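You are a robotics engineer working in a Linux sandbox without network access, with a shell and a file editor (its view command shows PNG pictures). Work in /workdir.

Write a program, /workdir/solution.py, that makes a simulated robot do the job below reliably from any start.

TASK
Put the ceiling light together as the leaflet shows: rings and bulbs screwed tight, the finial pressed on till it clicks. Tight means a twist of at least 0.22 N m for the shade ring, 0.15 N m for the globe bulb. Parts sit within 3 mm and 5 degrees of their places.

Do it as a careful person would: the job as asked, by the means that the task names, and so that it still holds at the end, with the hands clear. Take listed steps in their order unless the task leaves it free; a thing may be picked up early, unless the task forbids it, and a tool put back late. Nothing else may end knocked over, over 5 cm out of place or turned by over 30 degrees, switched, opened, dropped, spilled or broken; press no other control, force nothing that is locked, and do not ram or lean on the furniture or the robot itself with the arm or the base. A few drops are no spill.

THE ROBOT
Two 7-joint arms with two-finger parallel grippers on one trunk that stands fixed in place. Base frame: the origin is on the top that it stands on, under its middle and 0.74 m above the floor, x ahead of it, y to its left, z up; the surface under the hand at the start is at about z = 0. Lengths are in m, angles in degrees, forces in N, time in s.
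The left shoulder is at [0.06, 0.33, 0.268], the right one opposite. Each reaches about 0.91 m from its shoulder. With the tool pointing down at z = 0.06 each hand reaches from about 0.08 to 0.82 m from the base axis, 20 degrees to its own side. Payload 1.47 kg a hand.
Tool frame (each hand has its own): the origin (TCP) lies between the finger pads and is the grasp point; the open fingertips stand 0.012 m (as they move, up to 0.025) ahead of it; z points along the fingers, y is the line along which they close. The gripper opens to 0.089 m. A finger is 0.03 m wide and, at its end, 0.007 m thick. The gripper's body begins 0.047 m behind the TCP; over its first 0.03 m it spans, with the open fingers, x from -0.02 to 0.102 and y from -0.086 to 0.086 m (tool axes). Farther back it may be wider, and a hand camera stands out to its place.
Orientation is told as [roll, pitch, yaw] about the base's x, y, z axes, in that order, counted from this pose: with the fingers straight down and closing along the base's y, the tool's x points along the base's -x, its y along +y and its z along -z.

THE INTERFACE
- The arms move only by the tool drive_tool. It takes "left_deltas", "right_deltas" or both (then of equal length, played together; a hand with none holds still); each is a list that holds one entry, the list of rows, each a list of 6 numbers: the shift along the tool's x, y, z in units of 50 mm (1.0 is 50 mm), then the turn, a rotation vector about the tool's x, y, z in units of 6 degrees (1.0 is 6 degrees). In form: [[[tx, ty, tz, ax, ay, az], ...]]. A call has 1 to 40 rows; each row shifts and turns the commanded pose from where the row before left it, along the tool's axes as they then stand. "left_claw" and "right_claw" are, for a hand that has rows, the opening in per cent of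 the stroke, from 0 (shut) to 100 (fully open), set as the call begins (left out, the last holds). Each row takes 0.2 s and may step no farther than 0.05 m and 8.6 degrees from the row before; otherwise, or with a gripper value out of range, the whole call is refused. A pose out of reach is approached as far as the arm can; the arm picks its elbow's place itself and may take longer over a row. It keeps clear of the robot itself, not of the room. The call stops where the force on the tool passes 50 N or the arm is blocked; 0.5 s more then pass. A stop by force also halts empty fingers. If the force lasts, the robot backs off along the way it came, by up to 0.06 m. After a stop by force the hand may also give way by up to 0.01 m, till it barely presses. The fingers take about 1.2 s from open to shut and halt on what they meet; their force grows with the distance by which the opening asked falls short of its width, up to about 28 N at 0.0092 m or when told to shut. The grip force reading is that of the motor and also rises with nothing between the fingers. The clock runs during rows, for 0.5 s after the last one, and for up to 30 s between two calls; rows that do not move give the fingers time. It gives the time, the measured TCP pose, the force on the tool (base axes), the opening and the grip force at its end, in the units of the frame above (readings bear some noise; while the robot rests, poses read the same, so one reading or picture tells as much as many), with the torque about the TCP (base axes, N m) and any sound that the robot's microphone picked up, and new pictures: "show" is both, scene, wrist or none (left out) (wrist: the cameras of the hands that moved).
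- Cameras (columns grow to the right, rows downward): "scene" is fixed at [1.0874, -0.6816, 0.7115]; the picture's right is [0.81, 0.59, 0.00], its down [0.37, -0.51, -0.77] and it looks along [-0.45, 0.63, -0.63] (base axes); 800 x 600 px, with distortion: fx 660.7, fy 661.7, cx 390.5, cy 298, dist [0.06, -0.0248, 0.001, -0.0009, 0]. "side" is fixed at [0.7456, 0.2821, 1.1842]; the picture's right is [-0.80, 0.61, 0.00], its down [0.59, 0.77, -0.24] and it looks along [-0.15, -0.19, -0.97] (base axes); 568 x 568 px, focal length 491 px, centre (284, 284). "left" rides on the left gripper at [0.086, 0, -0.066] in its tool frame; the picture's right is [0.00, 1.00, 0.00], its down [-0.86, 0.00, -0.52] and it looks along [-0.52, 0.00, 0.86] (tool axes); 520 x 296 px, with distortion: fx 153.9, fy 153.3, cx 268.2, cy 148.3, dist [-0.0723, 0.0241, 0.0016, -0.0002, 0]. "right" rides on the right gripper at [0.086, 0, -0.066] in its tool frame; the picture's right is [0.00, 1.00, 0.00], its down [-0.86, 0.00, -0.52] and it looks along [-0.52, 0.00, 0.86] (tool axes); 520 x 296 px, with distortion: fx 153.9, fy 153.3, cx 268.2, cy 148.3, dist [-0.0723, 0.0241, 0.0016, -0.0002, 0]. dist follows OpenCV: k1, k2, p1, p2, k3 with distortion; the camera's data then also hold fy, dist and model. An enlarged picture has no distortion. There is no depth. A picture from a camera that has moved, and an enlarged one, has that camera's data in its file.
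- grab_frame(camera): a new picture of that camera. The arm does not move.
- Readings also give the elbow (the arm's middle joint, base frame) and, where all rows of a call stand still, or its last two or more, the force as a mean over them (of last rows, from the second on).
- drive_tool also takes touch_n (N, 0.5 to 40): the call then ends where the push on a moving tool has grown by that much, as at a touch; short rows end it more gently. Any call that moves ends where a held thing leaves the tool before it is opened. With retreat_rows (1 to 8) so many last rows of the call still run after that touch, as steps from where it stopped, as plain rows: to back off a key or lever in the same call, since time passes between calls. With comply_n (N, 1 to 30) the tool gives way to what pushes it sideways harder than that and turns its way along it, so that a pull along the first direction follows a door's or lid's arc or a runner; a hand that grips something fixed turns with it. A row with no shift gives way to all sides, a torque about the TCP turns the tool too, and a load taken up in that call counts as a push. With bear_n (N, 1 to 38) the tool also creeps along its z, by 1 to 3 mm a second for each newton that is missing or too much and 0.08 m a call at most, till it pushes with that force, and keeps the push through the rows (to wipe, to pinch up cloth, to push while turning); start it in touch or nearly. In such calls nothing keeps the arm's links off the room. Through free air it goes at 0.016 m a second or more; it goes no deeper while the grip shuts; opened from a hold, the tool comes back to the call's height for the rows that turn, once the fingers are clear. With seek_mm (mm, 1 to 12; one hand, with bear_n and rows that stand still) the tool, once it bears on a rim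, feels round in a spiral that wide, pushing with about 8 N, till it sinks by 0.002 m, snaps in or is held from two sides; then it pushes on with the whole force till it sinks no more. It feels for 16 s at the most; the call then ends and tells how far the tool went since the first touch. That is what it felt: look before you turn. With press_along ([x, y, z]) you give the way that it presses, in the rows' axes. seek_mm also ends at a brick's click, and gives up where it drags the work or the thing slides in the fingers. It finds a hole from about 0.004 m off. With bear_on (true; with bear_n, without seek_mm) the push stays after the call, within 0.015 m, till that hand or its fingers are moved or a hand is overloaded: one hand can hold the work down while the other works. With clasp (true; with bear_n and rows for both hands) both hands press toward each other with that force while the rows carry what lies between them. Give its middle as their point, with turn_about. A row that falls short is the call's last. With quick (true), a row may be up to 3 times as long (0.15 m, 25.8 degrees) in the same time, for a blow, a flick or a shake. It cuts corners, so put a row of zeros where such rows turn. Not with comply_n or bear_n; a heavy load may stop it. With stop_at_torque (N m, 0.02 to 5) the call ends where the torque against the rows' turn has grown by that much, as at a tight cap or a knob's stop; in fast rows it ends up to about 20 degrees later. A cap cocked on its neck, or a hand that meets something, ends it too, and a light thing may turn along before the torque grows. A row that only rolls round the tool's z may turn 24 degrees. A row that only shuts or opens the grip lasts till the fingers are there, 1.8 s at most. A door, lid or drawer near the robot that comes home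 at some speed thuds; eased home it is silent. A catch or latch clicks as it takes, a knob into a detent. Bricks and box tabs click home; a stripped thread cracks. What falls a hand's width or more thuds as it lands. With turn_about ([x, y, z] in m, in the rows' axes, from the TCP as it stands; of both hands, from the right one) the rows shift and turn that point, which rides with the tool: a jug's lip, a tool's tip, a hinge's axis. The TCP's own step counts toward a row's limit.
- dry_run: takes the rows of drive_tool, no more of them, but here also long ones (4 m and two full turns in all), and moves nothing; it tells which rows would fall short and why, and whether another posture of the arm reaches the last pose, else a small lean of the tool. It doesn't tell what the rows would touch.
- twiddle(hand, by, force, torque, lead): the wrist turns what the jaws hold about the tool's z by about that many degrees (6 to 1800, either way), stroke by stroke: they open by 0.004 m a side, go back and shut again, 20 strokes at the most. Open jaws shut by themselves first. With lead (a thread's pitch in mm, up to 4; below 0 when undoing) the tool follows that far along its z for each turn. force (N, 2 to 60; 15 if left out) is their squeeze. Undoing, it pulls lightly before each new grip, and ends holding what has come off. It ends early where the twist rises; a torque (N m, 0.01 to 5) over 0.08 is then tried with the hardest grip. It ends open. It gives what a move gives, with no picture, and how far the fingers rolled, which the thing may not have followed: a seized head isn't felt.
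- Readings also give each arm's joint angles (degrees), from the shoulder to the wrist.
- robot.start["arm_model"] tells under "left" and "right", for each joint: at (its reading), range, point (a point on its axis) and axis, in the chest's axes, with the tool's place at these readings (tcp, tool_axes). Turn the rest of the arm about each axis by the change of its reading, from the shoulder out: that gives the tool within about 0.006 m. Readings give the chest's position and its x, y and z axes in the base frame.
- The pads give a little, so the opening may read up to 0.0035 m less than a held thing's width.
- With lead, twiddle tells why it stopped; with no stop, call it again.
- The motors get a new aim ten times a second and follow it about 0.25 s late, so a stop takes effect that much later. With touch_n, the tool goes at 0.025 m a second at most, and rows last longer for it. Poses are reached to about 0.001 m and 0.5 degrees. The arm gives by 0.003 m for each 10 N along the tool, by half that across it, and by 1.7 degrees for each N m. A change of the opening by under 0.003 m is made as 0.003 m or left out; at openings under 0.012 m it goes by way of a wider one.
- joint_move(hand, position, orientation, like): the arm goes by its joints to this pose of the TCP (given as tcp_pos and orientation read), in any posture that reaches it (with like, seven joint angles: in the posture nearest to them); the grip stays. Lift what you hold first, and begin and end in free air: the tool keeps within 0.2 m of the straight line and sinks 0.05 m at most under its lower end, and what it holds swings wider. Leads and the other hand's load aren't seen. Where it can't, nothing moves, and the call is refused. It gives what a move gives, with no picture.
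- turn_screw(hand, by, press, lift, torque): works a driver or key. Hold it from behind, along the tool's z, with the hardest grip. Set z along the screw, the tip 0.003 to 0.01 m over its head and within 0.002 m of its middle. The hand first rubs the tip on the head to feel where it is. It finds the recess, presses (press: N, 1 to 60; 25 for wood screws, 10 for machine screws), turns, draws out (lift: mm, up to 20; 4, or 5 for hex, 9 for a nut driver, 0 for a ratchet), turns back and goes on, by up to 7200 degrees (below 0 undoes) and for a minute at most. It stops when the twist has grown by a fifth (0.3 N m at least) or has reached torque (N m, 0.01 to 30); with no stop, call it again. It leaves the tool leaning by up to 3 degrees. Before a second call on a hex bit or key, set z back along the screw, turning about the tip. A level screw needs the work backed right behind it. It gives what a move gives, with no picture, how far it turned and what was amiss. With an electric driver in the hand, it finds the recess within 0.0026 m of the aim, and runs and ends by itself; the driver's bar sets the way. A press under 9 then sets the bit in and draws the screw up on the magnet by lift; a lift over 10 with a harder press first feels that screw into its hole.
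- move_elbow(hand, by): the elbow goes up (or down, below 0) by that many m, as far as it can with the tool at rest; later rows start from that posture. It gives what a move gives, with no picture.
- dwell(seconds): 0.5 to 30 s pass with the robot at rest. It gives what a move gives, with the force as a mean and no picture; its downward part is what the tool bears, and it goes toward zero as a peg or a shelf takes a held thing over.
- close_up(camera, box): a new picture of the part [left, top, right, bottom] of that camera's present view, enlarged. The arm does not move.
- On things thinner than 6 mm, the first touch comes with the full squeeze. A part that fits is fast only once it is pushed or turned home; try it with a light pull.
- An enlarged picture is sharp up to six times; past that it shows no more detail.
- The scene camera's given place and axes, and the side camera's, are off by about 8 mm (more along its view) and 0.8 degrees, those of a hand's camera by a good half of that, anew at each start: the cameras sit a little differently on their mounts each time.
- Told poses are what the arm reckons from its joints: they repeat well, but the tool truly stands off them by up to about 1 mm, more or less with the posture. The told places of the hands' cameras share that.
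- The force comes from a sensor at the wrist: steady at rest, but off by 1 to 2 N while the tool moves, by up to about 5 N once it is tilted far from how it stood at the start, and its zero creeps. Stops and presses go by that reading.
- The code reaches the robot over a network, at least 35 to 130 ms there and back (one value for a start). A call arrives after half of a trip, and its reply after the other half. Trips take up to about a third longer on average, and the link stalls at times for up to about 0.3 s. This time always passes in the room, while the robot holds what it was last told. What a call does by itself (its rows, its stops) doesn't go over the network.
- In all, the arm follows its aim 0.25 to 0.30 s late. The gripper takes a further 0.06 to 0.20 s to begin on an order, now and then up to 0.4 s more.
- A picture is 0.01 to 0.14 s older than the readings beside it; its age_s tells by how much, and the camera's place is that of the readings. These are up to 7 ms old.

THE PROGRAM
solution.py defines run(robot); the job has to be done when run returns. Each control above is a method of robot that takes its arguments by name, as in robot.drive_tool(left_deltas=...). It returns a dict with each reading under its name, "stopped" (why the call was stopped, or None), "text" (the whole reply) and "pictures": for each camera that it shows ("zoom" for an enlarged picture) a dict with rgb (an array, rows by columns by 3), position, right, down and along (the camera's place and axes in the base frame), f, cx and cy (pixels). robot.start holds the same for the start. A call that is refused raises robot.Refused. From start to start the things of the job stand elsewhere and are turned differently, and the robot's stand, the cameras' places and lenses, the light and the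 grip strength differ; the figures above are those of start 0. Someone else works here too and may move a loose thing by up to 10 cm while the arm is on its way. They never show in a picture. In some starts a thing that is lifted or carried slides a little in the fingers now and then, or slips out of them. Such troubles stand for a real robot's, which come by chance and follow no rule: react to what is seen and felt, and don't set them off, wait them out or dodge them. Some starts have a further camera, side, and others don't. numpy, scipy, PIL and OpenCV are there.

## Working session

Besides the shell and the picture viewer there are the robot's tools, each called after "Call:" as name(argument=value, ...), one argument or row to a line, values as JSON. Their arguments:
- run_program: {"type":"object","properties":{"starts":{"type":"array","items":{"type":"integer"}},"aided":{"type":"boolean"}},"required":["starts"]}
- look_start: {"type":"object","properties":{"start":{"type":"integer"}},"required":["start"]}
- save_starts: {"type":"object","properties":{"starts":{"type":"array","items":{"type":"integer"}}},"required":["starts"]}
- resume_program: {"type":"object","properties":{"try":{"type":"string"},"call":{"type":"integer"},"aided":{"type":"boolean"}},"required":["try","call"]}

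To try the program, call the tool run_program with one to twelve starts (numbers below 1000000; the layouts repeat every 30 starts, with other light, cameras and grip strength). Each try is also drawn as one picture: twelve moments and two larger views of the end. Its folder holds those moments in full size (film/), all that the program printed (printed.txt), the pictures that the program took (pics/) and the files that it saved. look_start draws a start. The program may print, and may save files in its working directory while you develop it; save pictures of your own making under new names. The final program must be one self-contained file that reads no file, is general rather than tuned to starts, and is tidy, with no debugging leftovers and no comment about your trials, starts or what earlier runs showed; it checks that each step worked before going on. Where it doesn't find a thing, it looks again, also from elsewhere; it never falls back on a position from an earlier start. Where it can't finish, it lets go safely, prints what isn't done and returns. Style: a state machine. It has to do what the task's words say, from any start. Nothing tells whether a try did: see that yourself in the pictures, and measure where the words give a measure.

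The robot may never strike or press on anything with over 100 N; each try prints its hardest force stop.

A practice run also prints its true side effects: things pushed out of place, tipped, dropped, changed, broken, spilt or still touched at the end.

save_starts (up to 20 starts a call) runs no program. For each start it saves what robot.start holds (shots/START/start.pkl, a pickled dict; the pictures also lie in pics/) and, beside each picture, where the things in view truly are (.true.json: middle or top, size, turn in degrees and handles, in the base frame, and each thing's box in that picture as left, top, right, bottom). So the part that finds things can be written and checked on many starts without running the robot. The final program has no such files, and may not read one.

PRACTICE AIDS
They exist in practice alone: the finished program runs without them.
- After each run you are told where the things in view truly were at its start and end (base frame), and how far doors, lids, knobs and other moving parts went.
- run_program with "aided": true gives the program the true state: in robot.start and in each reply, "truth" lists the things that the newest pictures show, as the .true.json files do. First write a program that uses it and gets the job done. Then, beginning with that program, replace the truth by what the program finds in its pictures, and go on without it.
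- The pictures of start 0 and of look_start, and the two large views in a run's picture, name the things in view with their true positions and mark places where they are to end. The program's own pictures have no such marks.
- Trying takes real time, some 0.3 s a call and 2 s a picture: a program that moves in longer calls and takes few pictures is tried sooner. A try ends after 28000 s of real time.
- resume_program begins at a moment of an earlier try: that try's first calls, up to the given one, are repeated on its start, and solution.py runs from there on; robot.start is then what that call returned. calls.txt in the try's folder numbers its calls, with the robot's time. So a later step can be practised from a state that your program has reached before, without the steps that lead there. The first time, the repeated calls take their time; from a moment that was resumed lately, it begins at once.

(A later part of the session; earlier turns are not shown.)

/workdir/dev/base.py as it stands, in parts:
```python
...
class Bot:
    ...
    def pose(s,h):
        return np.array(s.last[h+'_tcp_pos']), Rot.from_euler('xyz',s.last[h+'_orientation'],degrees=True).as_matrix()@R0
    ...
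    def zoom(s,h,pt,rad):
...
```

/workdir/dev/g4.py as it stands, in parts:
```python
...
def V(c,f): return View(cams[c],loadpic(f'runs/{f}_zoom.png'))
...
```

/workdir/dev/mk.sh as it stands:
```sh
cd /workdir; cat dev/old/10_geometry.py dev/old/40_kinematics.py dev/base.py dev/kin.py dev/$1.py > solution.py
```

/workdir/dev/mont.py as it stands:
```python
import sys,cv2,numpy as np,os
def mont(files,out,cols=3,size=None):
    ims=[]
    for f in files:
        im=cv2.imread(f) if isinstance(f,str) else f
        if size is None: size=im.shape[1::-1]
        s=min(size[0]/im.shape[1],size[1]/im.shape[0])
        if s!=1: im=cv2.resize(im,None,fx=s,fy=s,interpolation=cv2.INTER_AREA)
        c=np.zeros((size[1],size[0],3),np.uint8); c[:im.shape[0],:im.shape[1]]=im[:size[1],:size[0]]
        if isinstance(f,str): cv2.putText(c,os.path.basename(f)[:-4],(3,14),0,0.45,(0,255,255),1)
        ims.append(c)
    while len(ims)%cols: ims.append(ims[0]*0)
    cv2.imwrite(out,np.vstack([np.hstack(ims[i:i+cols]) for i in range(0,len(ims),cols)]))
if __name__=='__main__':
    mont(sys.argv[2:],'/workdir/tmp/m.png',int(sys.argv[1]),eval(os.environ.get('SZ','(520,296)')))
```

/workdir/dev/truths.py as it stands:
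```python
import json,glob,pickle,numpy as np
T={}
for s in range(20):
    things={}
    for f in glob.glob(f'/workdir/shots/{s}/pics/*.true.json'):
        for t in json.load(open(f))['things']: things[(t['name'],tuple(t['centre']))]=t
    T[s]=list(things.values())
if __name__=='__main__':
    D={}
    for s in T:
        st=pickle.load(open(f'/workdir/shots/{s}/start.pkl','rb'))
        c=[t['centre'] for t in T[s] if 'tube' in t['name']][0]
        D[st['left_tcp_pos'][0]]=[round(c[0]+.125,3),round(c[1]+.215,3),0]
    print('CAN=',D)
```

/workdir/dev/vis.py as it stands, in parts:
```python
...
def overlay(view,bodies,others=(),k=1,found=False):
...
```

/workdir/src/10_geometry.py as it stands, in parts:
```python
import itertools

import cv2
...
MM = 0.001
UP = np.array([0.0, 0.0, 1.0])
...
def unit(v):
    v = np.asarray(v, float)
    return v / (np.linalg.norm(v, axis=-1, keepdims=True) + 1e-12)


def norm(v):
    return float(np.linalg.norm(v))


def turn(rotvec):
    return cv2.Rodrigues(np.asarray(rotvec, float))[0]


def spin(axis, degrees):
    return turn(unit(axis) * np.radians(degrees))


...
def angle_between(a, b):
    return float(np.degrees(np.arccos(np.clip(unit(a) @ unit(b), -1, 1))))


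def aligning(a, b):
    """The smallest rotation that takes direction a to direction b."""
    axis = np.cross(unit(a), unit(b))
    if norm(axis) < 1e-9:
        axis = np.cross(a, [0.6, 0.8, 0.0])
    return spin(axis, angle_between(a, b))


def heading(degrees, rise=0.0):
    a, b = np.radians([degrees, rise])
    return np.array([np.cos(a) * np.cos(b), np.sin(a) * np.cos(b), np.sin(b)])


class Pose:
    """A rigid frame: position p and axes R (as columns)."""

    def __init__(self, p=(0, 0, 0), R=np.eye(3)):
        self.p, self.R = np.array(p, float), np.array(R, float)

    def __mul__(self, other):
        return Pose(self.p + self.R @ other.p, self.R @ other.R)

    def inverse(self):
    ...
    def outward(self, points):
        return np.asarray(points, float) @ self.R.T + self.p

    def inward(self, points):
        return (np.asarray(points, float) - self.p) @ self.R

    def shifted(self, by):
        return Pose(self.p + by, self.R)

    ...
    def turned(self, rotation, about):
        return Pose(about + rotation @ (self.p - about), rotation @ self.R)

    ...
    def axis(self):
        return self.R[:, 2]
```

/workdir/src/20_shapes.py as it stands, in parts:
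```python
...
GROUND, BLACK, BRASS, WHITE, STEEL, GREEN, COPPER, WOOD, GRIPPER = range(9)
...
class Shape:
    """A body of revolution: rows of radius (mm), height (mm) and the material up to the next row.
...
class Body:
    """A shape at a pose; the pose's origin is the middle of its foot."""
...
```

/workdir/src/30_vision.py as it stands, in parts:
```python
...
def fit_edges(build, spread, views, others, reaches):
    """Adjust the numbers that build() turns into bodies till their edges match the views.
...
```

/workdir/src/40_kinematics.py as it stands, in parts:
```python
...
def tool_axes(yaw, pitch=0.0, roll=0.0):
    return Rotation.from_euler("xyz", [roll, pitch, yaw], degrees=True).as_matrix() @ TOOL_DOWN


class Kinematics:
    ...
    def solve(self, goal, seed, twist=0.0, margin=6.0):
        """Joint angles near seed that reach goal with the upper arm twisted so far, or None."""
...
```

View /workdir/tmp/m.png

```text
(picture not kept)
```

```bash
cd /workdir && mkdir -p dev/old && cp src/*.py dev/old/ && sed -i "s#'src/#'dev/old/#g" dev/g1.py dev/g3.py dev/g4.py && sed -i "s#src/10_geometry.py src/40_kinematics.py#dev/old/10_geometry.py dev/old/40_kinematics.py#" dev/mk.sh && cat > dev/g5.py <<'EOF'
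exec(open('/workdir/dev/g4.py').read().split('def sect')[0])
ims=[]
def fitshape(mk,g0,sp,poses,vs,others=(),reaches=[8,5,3,2,1,1,0.6],show=True,free=[3,3,1,.3,.3]):
    g0=np.array(g0,float);n=len(g0)
    def bd(x):
        sh=mk(g0+x[:n]);out=[]
        for i,(c,ax) in enumerate(poses):
            y=x[n+5*i:n+5*i+5];R=aligning(UP,ax)@turn([y[3],y[4],0])
            out.append(Body(sh,Pose(np.array(c)+y[:3]*MM-R[:,2]*sh.height/2*(ax[2]<.99),R)))
        return out
    spread=list(sp)
    for c,ax in poses: spread+=[3,3,0.05,1e-4,1e-4] if ax[2]>.99 else free
    x,s,c=fit_edges(bd,spread,vs,list(others),reaches)
    if show:
        print(mk.__name__,g0+x[:n],s,c,[(np.round(b.middle*1000,1),round(b.tilt,1)) for b in bd(x)])
        ims.extend([overlay(v,bd(x),list(others)) for v in vs[:3]])
    return s,bd(x)
def bulb(g):
    R,H,hn,rc,hc,r0,h0,rg=g
    a0=np.arcsin((hn-(H-R))/R)
    return Shape('b',[(0,0,STEEL),(r0,0,STEEL),(rc,h0,STEEL),(rc,hc-.1,STEEL),(rg,hc,WHITE)]+[(R*np.cos(a),H-R+R*np.sin(a),WHITE) for a in np.linspace(a0,np.pi/2,12)])
g=[22.5,76,39,13,22,10,3,13]
vs=[V('left','004_start0/pics/020'),V('scene','003_start0/pics/008'),V('left','004_start0/pics/017'),V('left','004_start0/pics/010')]
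P=[]
for c in ([0.498,0.268,0.031],[0.4315,0.211,0.031]):
    s,b=max((fitshape(bulb,g,[1e-3]*8,[(c,heading(a,12))],vs,show=False) for a in range(0,360,20)),key=lambda r:r[0])
    print(s,np.degrees(np.arctan2(*b[0].pose.axis[1::-1])));P.append((c,b[0].pose.axis))
fitshape(bulb,g,[1,1,2,1,2,2,2,1],P+[([0.565,0.235,0.012],UP)],vs,reaches=[4,3,2,1,1,.6,.6])
def shade(g):
    ro,ri,H,hw,rh,hh,rw=g
    return Shape('s',[(rh,0,GREEN),(28,0,GREEN),(rw,hw,GREEN),(ro,H-1,GREEN),(ri,H,WHITE),(rw-3,hw+1,WHITE),(28,hh,WHITE),(rh,hh,WHITE),(rh,0,WHITE)])
fitshape(shade,[67,63,31,15,20,2,63],[1,1,1,3,1,1,2],[([0.67,-0.354,.012],UP),([0.412,-0.362,.012],UP),([0.436,0.458,.012],UP)],[V('right','004_start0/pics/032')]+[V('scene',f'003_start0/pics/{i:03d}') for i in (11,9,8)])
mont(ims,'tmp/m.png',3,(600,400))
EOF
python3 dev/g5.py
```

```text
0.7032590051457976 -60.352278694401136
0.7446808510638298 155.44286384121287
bulb [22.44 78.53 42.07 12.65 22.97  4.74 10.9  11.88] 0.7482662968099861 1442 [(array([497.8, 268.2,  31.1]), 73.8), (array([432.3, 211. ,  33.1]), 78.9), (array([565.7, 234.1,  51.3]), 0.0)]
shade [67.54 62.99 29.61 11.19 20.41  1.74 61.83] 0.733468286099865 1482 [(array([ 669.7, -354.5,   26.8]), 0.0), (array([ 411.3, -363. ,   26.8]), 0.0), (array([432.5, 465.6,  26.8]), 0.0)]
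```

View /workdir/tmp/m.png

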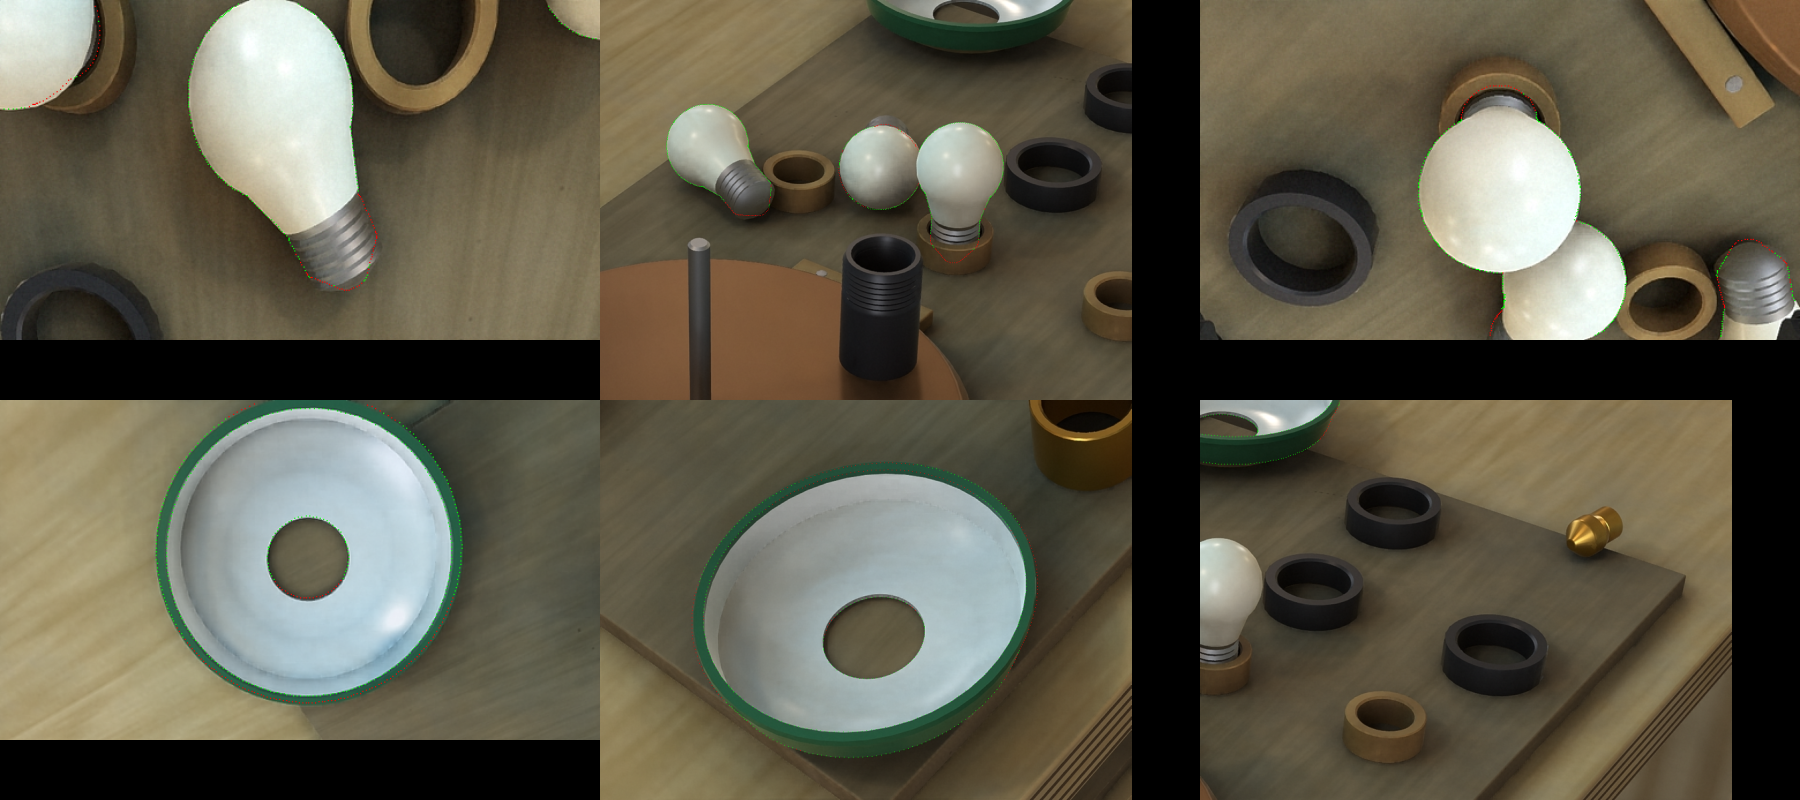

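```bash
cd /workdir && cat > src/20_shapes.py <<'EOF'
# ---------------------------------------------------------------- shapes

TABLE, BOARD, BLACK, BRASS, WHITE, STEEL, GREEN, COPPER, WOOD, PAPER, ROBOT = range(11)


class Lathe:
    """A shape of revolution: rows of radius (mm), height (mm) and the material up to the next row.

    The outline runs outward along the foot, up the outside and back inward."""

    def __init__(self, outline):
        rows = np.array(outline, float)
        self.r, self.h = rows[:, 0] * MM, rows[:, 1] * MM
        self.material = rows[:-1, 2].astype(int)
        self.dr, self.dh = np.diff(self.r), np.diff(self.h)
        self.radius, self.height = self.r.max(), self.h.max()
        self.reach = np.hypot(self.r, self.h - self.height / 2).max()

    def contour(self, eye, step):
        """Points and tangents of the edges that an eye may see."""
        off_axis, bearing = np.hypot(eye[0], eye[1]) + 1e-9, np.arctan2(eye[1], eye[0])
        level = self.dh * self.r[:-1] + self.dr * (eye[2] - self.h[:-1])
        points, tangents = [], []
        for k, (r, h, dr, dh) in enumerate(zip(self.r, self.h, self.dr, self.dh)):
            if r > 0:
                a = circle(r, step)
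                before, after = (self.dh[j] * off_axis * np.cos(a) > level[j] for j in (k - 1, k))
                a = bearing + a[(before != after) | (after & (self.material[k] != self.material[k - 1]))]
                points.append(cylindrical(r, a, h))
                tangents.append(cylindrical(1.0, a + np.pi / 2, 0.0))
            if abs(level[k]) < abs(dh) * off_axis:
                count = int(np.hypot(dr, dh) / step + 0.5)
                share = (np.arange(count) + 0.5) / max(count, 1)
                for a in bearing + np.array([-1, 1]) * np.arccos(level[k] / (dh * off_axis)):
                    points.append(cylindrical(r + share * dr, a, h + share * dh))
                    tangents.append(unit(cylindrical(dr, np.full(count, a), dh)))
        return np.concatenate(points), np.concatenate(tangents)

    def cast(self, eye, rays):
        """Distance to the first surface along each ray, and its material."""
        r, h, dr = self.r[:-1], self.h[:-1], self.dr
        dh = np.where(self.dh == 0, 1e-5, self.dh)
        x, y, z = rays[:, :1], rays[:, 1:2], rays[:, 2:]
        k = dh * r + dr * (eye[2] - h)
        a = dh ** 2 * (x * x + y * y) - (dr * z) ** 2
        b = dh ** 2 * (x * eye[0] + y * eye[1]) - k * dr * z
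        c = dh ** 2 * (eye[0] ** 2 + eye[1] ** 2) - k * k
        with np.errstate(all="ignore"):
            root = np.sqrt(b * b - a * c)
            t = np.stack([(-b - root) / a, (-b + root) / a])
            share = (eye[2] + t * z - h) / dh
            t = np.where((share >= 0) & (share <= 1) & (t > 0), t, np.inf).min(0)
        return t.min(1), self.material[t.argmin(1)]

    @functools.cache
    def skin(self, step):
        """Points all over the surface, with their normals and materials."""
        points, normals, materials = [], [], []
        for r, h, dr, dh, material in zip(self.r, self.h, self.dr, self.dh, self.material):
            count = int(np.hypot(dr, dh) / step + 0.8)
            for share in np.arange(count) / max(count, 1):
                a = circle(r + share * dr, step)
                points.append(cylindrical(r + share * dr, a, h + share * dh))
                normals.append(unit(cylindrical(dh, a, -dr)))
                materials.append(np.full(len(a), material))
        return np.concatenate(points), np.concatenate(normals), np.concatenate(materials)


class Block:
    """A box of one material; its size is in mm."""

    def __init__(self, size, material):
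        self.half, self.material = np.array(size, float) * MM / 2, material
        self.height, self.reach = 2 * self.half[2], norm(self.half)

    def _ticks(self, axis, step):
        return np.linspace(-1, 1, int(2 * self.half[axis] / step) + 2)

    def contour(self, eye, step):
        eye = eye - self.half * UP
        points, tangents = [], []
        for axis, first, second in itertools.product(range(3), (-1, 1), (-1, 1)):
            corner, way = np.roll([0, first, second], axis), np.eye(3)[axis]
            if (corner * eye > self.half).sum() == 1:
                ticks = self._ticks(axis, step)[1:-1, None]
                points.append((corner + ticks * way + UP) * self.half)
                tangents.append(np.ones_like(ticks) * way)
        return np.concatenate(points), np.concatenate(tangents)

    def cast(self, eye, rays):
        eye = eye - self.half * UP
        with np.errstate(all="ignore"):
            t = np.stack([(-self.half - eye) / rays, (self.half - eye) / rays])
        enter, leave = t.min(0).max(1), t.max(0).min(1)
        return np.where((enter < leave) & (enter > 0), enter, np.inf), self.material

    @functools.cache
    def skin(self, step):
        points, normals = [], []
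        for axis, side in itertools.product(range(3), (-1, 1)):
            face = np.array(list(itertools.product(
                *([side] if k == axis else self._ticks(k, step) for k in range(3)))))
            points.append((face + UP) * self.half)
            normals.append(np.tile(side * np.eye(3)[axis], (len(face), 1)))
        points = np.concatenate(points)
        return points, np.concatenate(normals), np.full(len(points), self.material)


class Body:
    """A shape at a pose; the pose's origin is the middle of its foot."""

    def __init__(self, shape, pose):
        self.shape, self.pose = shape, pose
        self.middle = self.point(shape.height / 2)

    def point(self, height):
        return self.pose.p + height * self.pose.axis

    @property
    def tilt(self):
        return angle_between(self.pose.axis, UP)

    def within(self, frame):
        """This body, whose pose is told in that frame, in the frame's outer coordinates."""
        return Body(self.shape, frame * self.pose)

    def nudged(self, shift, swing):
        return Body(self.shape, self.pose.turned(turn(swing), self.middle).shifted(shift))

    def cast(self, eye, rays):
        """Which rays pass near, and for those the distance to the surface and its material."""
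        way = self.middle - eye
        near = np.flatnonzero(way @ way - np.maximum(rays @ way, 0) ** 2 < self.shape.reach ** 2)
        if not len(near):
            return near, np.empty(0), TABLE
        return (near, *self.shape.cast(self.pose.inward(eye), rays[near] @ self.pose.R))


def first_hits(eye, rays, bodies):
    """For each ray the distance to the nearest surface, its material and its body's index."""
    distance = np.full(len(rays), np.inf)
    material, owner = np.full(len(rays), TABLE), np.full(len(rays), -1)
    for index, body in enumerate(bodies):
        near, far, kind = body.cast(eye, rays)
        if len(near):
            front = far < distance[near]
            hit = near[front]
            distance[hit], material[hit], owner[hit] = far[front], np.broadcast_to(kind, far.shape)[front], index
    return distance, material, owner


def solid(material, *outline):
    return Lathe([(r, h, material) for r, h in outline])


def pipe(bore, outside, height, bevel, material):
    inner, outer = bore / 2, outside / 2
    return solid(material, (inner + bevel, 0), (outer - 0.4, 0), (outer, 0.4), (outer, height - 0.4),
                 (outer - 0.4, height), (inner + bevel, height), (inner, height - bevel), (inner, bevel),
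                 (inner + bevel, 0))


EOF
cat > src/25_kit.py <<'EOF'
# ---------------------------------------------------------------- the kit

DISH = solid(COPPER, (0, 0), (130, 0), (130, 12), (124, 20), (0, 20))
SOCKET = solid(BLACK, (0, 0), (18.9, 0), (18.9, 58), (17, 60), (15.5, 60), (14, 58.5), (14, 39), (0, 39))
ROD = solid(STEEL, (0, 0), (5, 0), (5, 91), (4, 92), (0, 92))
SLEEVE = pipe(39.8, 49.5, 34, 1.2, BRASS)
TUBE = pipe(11.5, 18, 82, 0.8, BRASS)
FINIAL = solid(BRASS, (0, 0), (9.1, 0), (9.5, 0.4), (9.5, 12), (11, 16), (11, 24), (3, 33), (0, 33))
SHADE = Lathe([(20.5, 0, GREEN), (28, 0, GREEN), (62.5, 13.5, GREEN), (67.2, 29.3, GREEN), (63, 30.3, WHITE),
               (59.5, 15.5, WHITE), (28, 2.2, WHITE), (20.5, 2.2, WHITE), (20.5, 0, WHITE)])
RING = pipe(39.4, 52.5, 16, 1.6, BLACK)
BULB = Lathe([(0, 0, STEEL), (5, 0, STEEL), (10, 2.5, STEEL), (12.7, 6, STEEL), (12.7, 21.5, WHITE)]
             + [(22.5 * np.cos(a), 53.5 + 22.5 * np.sin(a), WHITE) for a in np.linspace(-0.68, np.pi / 2, 11)])

WORK_BOARD = Block((340, 880, 12), BOARD)
CLEAT = Block((12, 70, 10), WOOD)
HOLDER = pipe(28.2, 40, 16, 0.8, WOOD)
LEAFLET = Block((3, 420, 300), PAPER)


EOF
cat > src/30_vision.py <<'EOF'
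# ---------------------------------------------------------------- pictures

# For each material under white light: log brightness, log red/blue and log green/red, then their spreads.
TONES, TONE_SPREADS = np.split(np.array([
    [4.95, 0.42, -0.09, 0.25, 0.08, 0.04],  # TABLE
    [4.50, 0.33, -0.07, 0.30, 0.08, 0.04],  # BOARD
    [3.80, -0.04, 0.01, 0.35, 0.10, 0.05],  # BLACK
    [4.40, 1.35, -0.32, 0.60, 0.35, 0.10],  # BRASS
    [5.30, 0.00, 0.03, 0.20, 0.12, 0.05],  # WHITE
    [4.60, -0.02, 0.00, 0.35, 0.08, 0.04],  # STEEL
    [4.10, -0.35, 0.65, 0.30, 0.20, 0.20],  # GREEN
    [4.40, 0.76, -0.33, 0.30, 0.12, 0.06],  # COPPER
    [4.60, 0.62, -0.20, 0.35, 0.12, 0.05],  # WOOD
    [5.10, 0.10, -0.02, 0.25, 0.08, 0.04],  # PAPER
    [3.50, 0.05, 0.00, 0.40, 0.10, 0.05],  # ROBOT
], np.float32), 2, axis=1)
EDGE_SCALE = np.array([0.75, 0.2, 0.12])


def tone_of(rgb):
    red, green, blue = np.moveaxis(rgb + np.float32(6), -1, 0)
    return np.log(np.stack([(red + green + blue) / 3, red / blue, green / red], -1))


def colour_of(tone):
    shares = np.exp(np.stack([0 * tone[..., 0], tone[..., 2], -tone[..., 1]], -1))
    return np.exp(tone[..., :1]) * shares / shares.mean(-1, keepdims=True) - 6


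def camera_pose(picture):
    axes = np.array([picture["right"], picture["down"], picture["along"]]).T
    return Pose(picture["position"], Rotation.from_matrix(axes).as_matrix())


class Camera:
    """A camera's lens, with what has been learnt about its mount and its colour cast."""

    def __init__(self, name, picture):
        self.name = name
        self.size = np.array(picture["rgb"].shape[1::-1])
        self.matrix = np.array([[picture["f"], 0, picture["cx"]],
                                [0, picture.get("fy", picture["f"]), picture["cy"]], [0, 0, 1]], float)
        self.distortion = np.array(picture.get("dist", np.zeros(5)), float)
        self.mount_error = Pose()
        self.gain = np.ones(3, np.float32)


class View:
    """One picture without distortion; blinds are the robot's own bodies as they stood in it."""

    def __init__(self, camera, picture, blinds):
        self.camera, self.blinds, self.told = camera, blinds, camera_pose(picture)
        self.raw = np.ascontiguousarray(picture["rgb"], np.uint8)
        self.f, self.centre = float(picture["f"]), np.array([picture["cx"], picture["cy"]], float) - 0.5
        self.size = np.array(self.raw.shape[1::-1])

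    @property
    def pose(self):
        return self.told * self.camera.mount_error

    def project(self, points):
        local = self.pose.inward(points)
        return self.f * local[..., :2] / np.maximum(local[..., 2:], 1e-3) + self.centre

    def rays(self, pixels):
        flat = (np.asarray(pixels, float) - self.centre) / self.f
        return unit(np.concatenate([flat, np.ones_like(flat[..., :1])], -1)) @ self.pose.R.T

    def holds(self, pixels, margin=0):
        return ((pixels >= margin) & (pixels <= self.size - 1 - margin)).all(-1)

    def scale_at(self, point):
        """Pixels per metre."""
        return self.f / max(self.pose.inward(point)[2], 0.02)

    def may_show(self, body):
        x, y, z = self.pose.inward(body.middle)
        slopes = np.concatenate([self.centre, self.size - self.centre]) / self.f
        return bool(((np.array([-x, -y, x, y]) - slopes * z) / np.hypot(1, slopes) < body.shape.reach).all())

    def colours(self, pixels):
        grid = np.asarray(pixels, np.float32).reshape(len(pixels), -1, 2)
        found = cv2.remap(self.raw, grid, None, cv2.INTER_LINEAR, borderMode=cv2.BORDER_REPLICATE)
        return found.reshape(pixels.shape[:-1] + (3,)) * self.camera.gain

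    def grid(self, stride):
        return np.stack(np.meshgrid(*(np.arange(0, n, stride) for n in self.size)), -1).astype(float)

    def expected(self, pixels, bodies):
        """What each pixel should show: the distance, the material and the body's index."""
        hits = first_hits(self.pose.p, self.rays(pixels.reshape(-1, 2)), list(bodies) + self.blinds)
        return [found.reshape(pixels.shape[:-1]) for found in hits]


class Edges:
    """The colour edges of one body in one view, sought within reach (m) of where they should be."""

    def __init__(self, view, body, others, reach):
        self.view, self.scale = view, view.scale_at(body.middle)
        local, tangent = body.shape.contour(body.pose.inward(view.pose.p),
                                            max(2.5 / self.scale, body.shape.reach / 25))
        pixels = view.project(body.pose.outward(local))
        run = unit(view.project(body.pose.outward(local + 1e-4 * tangent)) - pixels)
        normal = run[:, ::-1] * [1, -1]
        sides = np.array([-1.0, 1.0, -3.0, 3.0])[:, None, None]
        _, material, owner = view.expected(pixels + sides * normal, [body] + others)
        contrast = (TONES[material[1]] - TONES[material[0]]) / EDGE_SCALE
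        keep = (view.holds(pixels, 3) & (owner[:2] == 0).any(0) & (material != ROBOT).all(0)
                & (np.linalg.norm(contrast, axis=1) > 0.6))
        self.local, self.normal = local[keep], normal[keep]
        self.found, self.strength = pixels[keep], np.zeros(keep.sum())
        if keep.any():
            self._search(run[keep], contrast[keep], int(np.clip(reach * self.scale, 3, 70)))

    def _search(self, run, contrast, reach, blur=1.3):
        offsets = np.arange(-reach - 5, reach + 6)
        grid = (self.found[:, None, None] + offsets[:, None, None] * self.normal[:, None, None]
                + np.array([-1.5, -0.5, 0.5, 1.5])[:, None] * run[:, None, None])
        colour = self.view.colours(grid).mean(2)
        share = np.einsum("nkc,nc->nk", tone_of(colour) / EDGE_SCALE, contrast / (contrast ** 2).sum(1)[:, None])
        rise = gaussian_filter1d(share, blur, axis=1, order=1, mode="nearest") * blur * 3.2
        peaks = (rise >= np.roll(rise, 1, 1)) & (rise > np.roll(rise, -1, 1)) & (abs(offsets) <= reach)
        merit = peaks * np.minimum(rise, 0.9) * (1 - 0.45 * abs(offsets) / reach)
        best, rows = np.clip(merit.argmax(1), 5, len(offsets) - 6), np.arange(len(colour))
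        self.strength = (peaks * rise)[rows, best]
        window = colour[rows[:, None], best[:, None] + np.arange(-5, 6)]
        jump = window[:, 7:9].mean(1) - window[:, 2:4].mean(1)
        jump -= 0.6 * jump.mean(1, keepdims=True)
        slope = gaussian_filter1d(np.einsum("nkc,nc->nk", window, jump), 0.9, axis=1, order=1, mode="nearest")
        top = 3 + slope[:, 3:8].argmax(1)
        left, middle, right = (slope[rows, top + k] for k in (-1, 0, 1))
        fine = np.clip(0.5 * (right - left) / np.maximum(2 * middle - left - right, 1e-6), -0.5, 0.5)
        self.found = self.found + (offsets[best] + top - 5 + fine)[:, None] * self.normal

    def misses(self, body):
        """How many pixels each edge of this body lies from the edge that was found."""
        return ((self.view.project(body.pose.outward(self.local)) - self.found) * self.normal).sum(1)


def fit_edges(build, spread, views, others, reaches):
    """Adjust the numbers that build() turns into bodies till their edges match the views.

    spread tells how far each number may be from zero, reaches (mm) how far each round looks for
    the edges. Gives the numbers and the share of the edges that were found in place."""
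    spread = np.asarray(spread, float)
    x, support = np.zeros(len(spread)), 0.0
    around = [[body for body in others if view.may_show(body)] for view in views]
    for reach in reaches:
        bodies = build(x * spread)
        edges = [(k, Edges(view, body, bodies[:k] + bodies[k + 1:] + rest, reach * MM))
                 for view, rest in zip(views, around) for k, body in enumerate(bodies) if view.may_show(body)]
        if sum((e.strength > 0.3).sum() for _, e in edges) < 10:
            return x * spread, 0.0
        trust = np.clip(np.concatenate([e.strength for _, e in edges]) * 2.5 - 0.5, 0, 1)
        wide = np.concatenate([np.full(len(e.local), reach * MM * e.scale) for _, e in edges])

        def misses(numbers):
            built = build(numbers * spread)
            return np.concatenate([e.misses(built[k]) for k, e in edges])

        start = misses(x)
        jacobian = np.stack([(misses(x + 1e-3 * way) - start) / 1e-3 for way in np.eye(len(x))], 1)
        change = np.zeros(len(x))
        for tolerance in (1.0, 0.5, 0.35, 0.25, 0.18, 0.12, 0.12):
            miss = (start + jacobian @ change) / np.maximum(tolerance * wide, 1.0)
            weighted = jacobian.T * (0.5 * trust / (1 + miss ** 2) ** 2)
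            change = -np.linalg.solve(weighted @ jacobian + np.eye(len(x)), weighted @ start + x)
        x = x + change
        support = float(np.mean((abs(misses(x)) < np.maximum(1.3, 0.4 * wide)) & (trust > 0.2)))
    return x * spread, support


EOF
python3 - <<'EOF'
import re
s=open('/workdir/src/10_geometry.py').read()
s=s.replace("import itertools\n","import functools\nimport itertools\n")
s=s.replace('''class Pose:
''','''def circle(radius, step):
    """Angles of points that lie about one step apart on a circle."""
    count = max(8, int(2 * np.pi * radius / step))
    return np.arange(count) * (2 * np.pi / count)


def cylindrical(radius, angles, height):
    return np.stack(np.broadcast_arrays(radius * np.cos(angles), radius * np.sin(angles), height), -1)


class Pose:
''')
open('/workdir/src/10_geometry.py','w').write(s)
s=open('/workdir/src/40_kinematics.py').read()
s+='''def finger_reach(width):
    """How far the fingertips stand ahead of the TCP at this opening."""
    return np.sqrt(0.055 ** 2 - (width / 2 - 0.009) ** 2) - 0.030


def box(x, y, z, frame=Pose()):
    """A piece of the robot that spans these ranges (mm)."""
    return Body(Block([abs(b - a) for a, b in (x, y, z)], ROBOT),
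                frame * Pose(np.array([np.mean(x), np.mean(y), min(z)]) * MM))


def hand_boxes(width):
    """The hand with its camera, in the tool's frame."""
    tip, half = finger_reach(width) / MM, width / MM / 2
    knuckle = 62 + 0.54 * half
    fingers = [box((-15, 15), (side * half, side * (half + thick)), (tip - back, tip - front))
               for side in (-1, 1) for thick, front, back in ((7, 0, 22), (12, 22, 52), (27, 44, 66))]
    return fingers + [
        box((-20, 20), (-knuckle, knuckle), (-80, -50)),
        box((-37, 37), (-50, 50), (-150, -70)),
        box((-60, -33), (-20, 20), (-130, -80)),
        box((-50, 50), (-50, 50), (-260, -150)),
        box((37, 100), (-10, 10), (-140, -90)),
        box((-15, 15), (-15, 15), (-30, 0), Pose([0.086, 0, -0.066], spin([0, 1, 0], -31.2)))]


'''
open('/workdir/src/40_kinematics.py','w').write(s)
EOF
cat > dev/lib.py <<'EOF'
import json,glob,pickle,os,sys,time
for f in sorted(glob.glob('/workdir/src/*.py')): exec(compile(open(f).read(),f,'exec'))
sys.path.insert(0,'/workdir/dev')
from mont import mont
np.set_printoptions(precision=2,suppress=True,linewidth=200)
def loadpic(f):
    p=json.load(open(f[:-4]+'.json')); p['rgb']=np.ascontiguousarray(cv2.imread(f)[:,:,::-1]); return p
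def overlay(view,bodies,others=(),k=1,found=False,blinds=False):
    im=cv2.resize(np.ascontiguousarray(np.clip(view.raw*view.camera.gain,0,255).astype(np.uint8)[:,:,::-1]),None,fx=k,fy=k,interpolation=cv2.INTER_CUBIC)
    if blinds:
        m=view.expected(view.grid(3),[])[1]==ROBOT
        im[::3*k,::3*k][m]=(255,0,255)
    for i,b in enumerate(bodies):
        if not view.may_show(b): continue
        e=Edges(view,b,list(bodies[:i])+list(bodies[i+1:])+list(others),0.001)
        px=view.project(b.pose.outward(e.local))
        m=e.misses(b)
        for p,q,s,mm in zip(px,e.found,e.strength,m):
            c=(0,255,0) if s>0.28 and abs(mm)<1.3 else (0,0,255)
            x,y=((q if found else p)+0.5)*k
            if 0<=x<im.shape[1] and 0<=y<im.shape[0]: im[int(y):int(y)+1+(k>1),int(x):int(x)+1+(k>1)]=c
    return im
def survey(s):
    d=f'/workdir/runs/014_start{s}/'
    log=pickle.load(open(d+'log.pkl','rb'))
    cams={n:Camera(n,loadpic(d+f'pics/000_{n}.png')) for n in ('left','right','scene')}
    vs=[]
    for e,f in zip(log,sorted(glob.glob(d+'pics/*zoom.png'))):
        st=e['state'];bl=[]
        for h in ('left','right'):
            o=st[h+'_orientation'];T=Pose(st[h+'_tcp_pos'],tool_axes(o[2],o[1],o[0]))
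            bl+=[b.within(T) for b in hand_boxes(st[h+'_grip_width'])]
        v=View(cams[e['cam']],loadpic(f),[]);v.blinds=[b for b in bl if v.may_show(b)];v.tag=e['tag'];vs.append(v)
    return cams,vs
EOF
cat > dev/p1.py <<'EOF'
exec(open('/workdir/dev/lib.py').read())
from truths import T
SH={'socket sleeve':SLEEVE,'enamel shade':SHADE,'stem tube':TUBE,'shade ring':RING,'globe bulb':BULB,'finial':FINIAL}
def lamp(F): return [Body(DISH,F),Body(ROD,F*Pose([0,0,.02]))]+[Body(SOCKET,F*Pose(0.094*heading(a)+[0,0,.02])) for a in (60,180,-60)]
def fixture(F): return [Body(WORK_BOARD,F*Pose([.005,0,-.012]))]+[Body(HOLDER,F*Pose([x,.205,0])) for x in (-.085,.015,.115)]+[Body(CLEAT,F*Pose(.138*heading(a),spin(UP,a))) for a in (45,135,225,315)]
out={}
for s in (1,2,5,8,9,10,11,14):
    cams,vs=survey(s)
    c=np.array([t['centre'] for t in T[s] if 'tube' in t['name']][0])+[.125,.215,0];c[2]=.012
    fx=fixture(Pose(c))
    for cam in cams.values():
        A=[]
        for v in vs:
            if v.camera is cam:
                g=v.grid(8);m=v.expected(g,fx+lamp(Pose(c)))[1]==BOARD
                A.append(v.colours(g)[m])
        if s in (9,): print(cam.name,[np.median(a,0) for a in A])
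        cam.gain=(colour_of(TONES[BOARD])/np.median(np.concatenate(A),0)).astype(np.float32)
    def build(x):
        for i,cam in enumerate(cams.values()): cam.mount_error=Pose(x[6*i:6*i+3]*MM,turn(np.radians(x[6*i+3:6*i+6])))
        return lamp(Pose(c+[x[18]*MM+.004,x[19]*MM-.003,0],spin(UP,x[20]+3)))
    t=time.time()
    x,sup=fit_edges(build,[4,4,4,.5,.5,.5]*2+[8,8,12,.8,.8,.8]+[10,10,5],vs,fx,[25,15,10,6,4,2,1,1])
    print(s,[c.gain for c in cams.values()],x[18:]+[4,-3,3],round(sup,2),round(time.time()-t,1))
    known=build(x)+fx;parts=[]
    for name in ('enamel shade','globe bulb','socket sleeve','shade ring','stem tube','finial'):
        for t in T[s]:
            if t['name']!=name: continue
            sh=SH[name];res=[]
            for a in ([0] if t['tilt']<1 else range(0,360,30)):
                R=aligning(UP,heading(a,90-t['tilt']));b=Body(sh,Pose(np.array(t['centre'])-R[:,2]*sh.height/2,R))
                bd=lambda x:[b.nudged(x[:3],R@[x[3],x[4],0])]
                y,su=fit_edges(bd,[.003]*3+[.3,.3],vs,known+parts,[4,2,1])
                res.append((su,bd(y)[0]))
            su,b=max(res,key=lambda r:r[0]);parts.append(b)
            if s in (2,9): print('   ',name,(b.middle-t['centre'])*1000,round(b.tilt),t['tilt'],round(su,2))
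    out[s]=dict(x=x,gain={n:c.gain for n,c in cams.items()},c=c,parts=[([k for k in SH if SH[k] is b.shape][0],b.pose.p,b.pose.R) for b in parts])
    if s==2: mont([overlay(v,known+parts,k=2,blinds=True) for v in [vs[i] for i in (0,7,8,3)]],'tmp/m.png',2,(1000,570))
pickle.dump(out,open('tmp/p1.pkl','wb'))
EOF
python3 dev/p1.py
```

```text
1 [array([1.21, 1.24, 1.22], dtype=float32), array([1.04, 1.06, 1.05], dtype=float32), array([1.17, 1.2 , 1.2 ], dtype=float32)] [0.08 0.66 0.06] 0.88 1.2
2 [array([1.26, 1.24, 1.16], dtype=float32), array([1.11, 1.1 , 1.07], dtype=float32), array([1.11, 1.1 , 1.14], dtype=float32)] [-0.22  0.31  0.02] 0.88 1.2
    enamel shade [-0.16  0.12  0.06] 0 0 0.79
    enamel shade [-0.44  0.02  0.3 ] 0 0 0.81
    enamel shade [-0.47  0.63  0.27] 1 0 0.77
    globe bulb [-0.2   0.79  1.02] 2 0 0.88
    globe bulb [0.16 0.65 0.23] 78 78 0.79
    globe bulb [-0.67  0.82  0.12] 78 78 0.78
    socket sleeve [ 0.22 -0.09  0.4 ] 0 0 0.84
    socket sleeve [-0.05  0.06  0.14] 0 0 0.86
    socket sleeve [-0.27  0.12  0.01] 0 0 0.9
    shade ring [-0.15  0.46  0.2 ] 1 0 0.82
    shade ring [-0.3   0.6   0.09] 0 0 0.82
    shade ring [0.17 1.07 0.22] 1 0 0.69
    stem tube [-0.24 -0.03  0.59] 0 0 0.98
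    finial [ 0.27  1.21 -0.5 ] 98 93 0.68
5 [array([1.1 , 1.19, 1.22], dtype=float32), array([1.03, 1.05, 1.07], dtype=float32), array([1.31, 1.31, 1.29], dtype=float32)] [ 0.56 -0.34 -0.02] 0.86 1.2
8 [array([1.14, 1.1 , 1.05], dtype=float32), array([1.02, 0.99, 0.95], dtype=float32), array([1.17, 1.19, 1.18], dtype=float32)] [-0.04 -0.41  0.03] 0.86 1.2
left [array([98., 90., 69.], dtype=float32), array([87., 80., 61.], dtype=float32), array([96., 88., 67.], dtype=float32), array([106.,  97.,  73.], dtype=float32), array([95., 87., 66.], dtype=float32), array([98., 88., 68.], dtype=float32)]
right [array([90., 85., 67.], dtype=float32), array([92., 85., 67.], dtype=float32), array([96., 89., 70.], dtype=float32), array([100.,  93.,  72.], dtype=float32), array([93., 87., 67.], dtype=float32), array([94., 89., 70.], dtype=float32)]
scene [array([90., 76., 54.], dtype=float32), array([89., 74., 51.], dtype=float32), array([91., 75., 52.], dtype=float32), array([94., 77., 54.], dtype=float32)]
9 [array([1.01, 1.02, 1.  ], dtype=float32), array([1.02, 1.01, 0.97], dtype=float32), array([1.07, 1.19, 1.29], dtype=float32)] [-1.2  -1.6   0.14] 0.79 1.2
    enamel shade [-0.34 -2.2   1.03] 1 0 0.56
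    enamel shade [-0.5  -2.7   1.53] 12 13 0.53
    enamel shade [-2.01 -1.55  0.36] 0 0 0.71
    globe bulb [-2.01 -0.77  0.28] 79 79 0.77
    globe bulb [-1.43 -2.55  0.32] 73 79 0.55
    globe bulb [-1.74 -0.47  0.19] 79 78 0.77
    socket sleeve [-0.53 -1.23  0.68] 1 0 0.74
    socket sleeve [-0.96 -2.81 -1.69] 3 0 0.66
    socket sleeve [-1.11 -2.81 -0.28] 1 0 0.74
    shade ring [-1.68 -1.42 -0.  ] 2 0 0.58
    shade ring [-1.73 -1.47  0.81] 14 13 0.6
    shade ring [-1.31 -1.25  0.41] 2 0 0.65
    stem tube [-1.3  -2.81 -0.72] 2 0 0.87
    finial [-2.14 -1.26 -0.19] 98 93 0.57
10 [array([1.18, 1.17, 1.16], dtype=float32), array([1.07, 1.05, 1.05], dtype=float32), array([1.09, 1.11, 1.1 ], dtype=float32)] [ 0.24  0.56 -0.05] 0.84 1.2
11 [array([1.04, 1.05, 1.02], dtype=float32), array([1.01, 1.02, 1.  ], dtype=float32), array([1.17, 1.19, 1.14], dtype=float32)] [0.51 0.17 0.03] 0.88 1.2
14 [array([1.2 , 1.22, 1.2 ], dtype=float32), array([1.02, 1.06, 1.07], dtype=float32), array([1.07, 1.05, 0.99], dtype=float32)] [-0.19  0.77  0.02] 0.88 1.3
```

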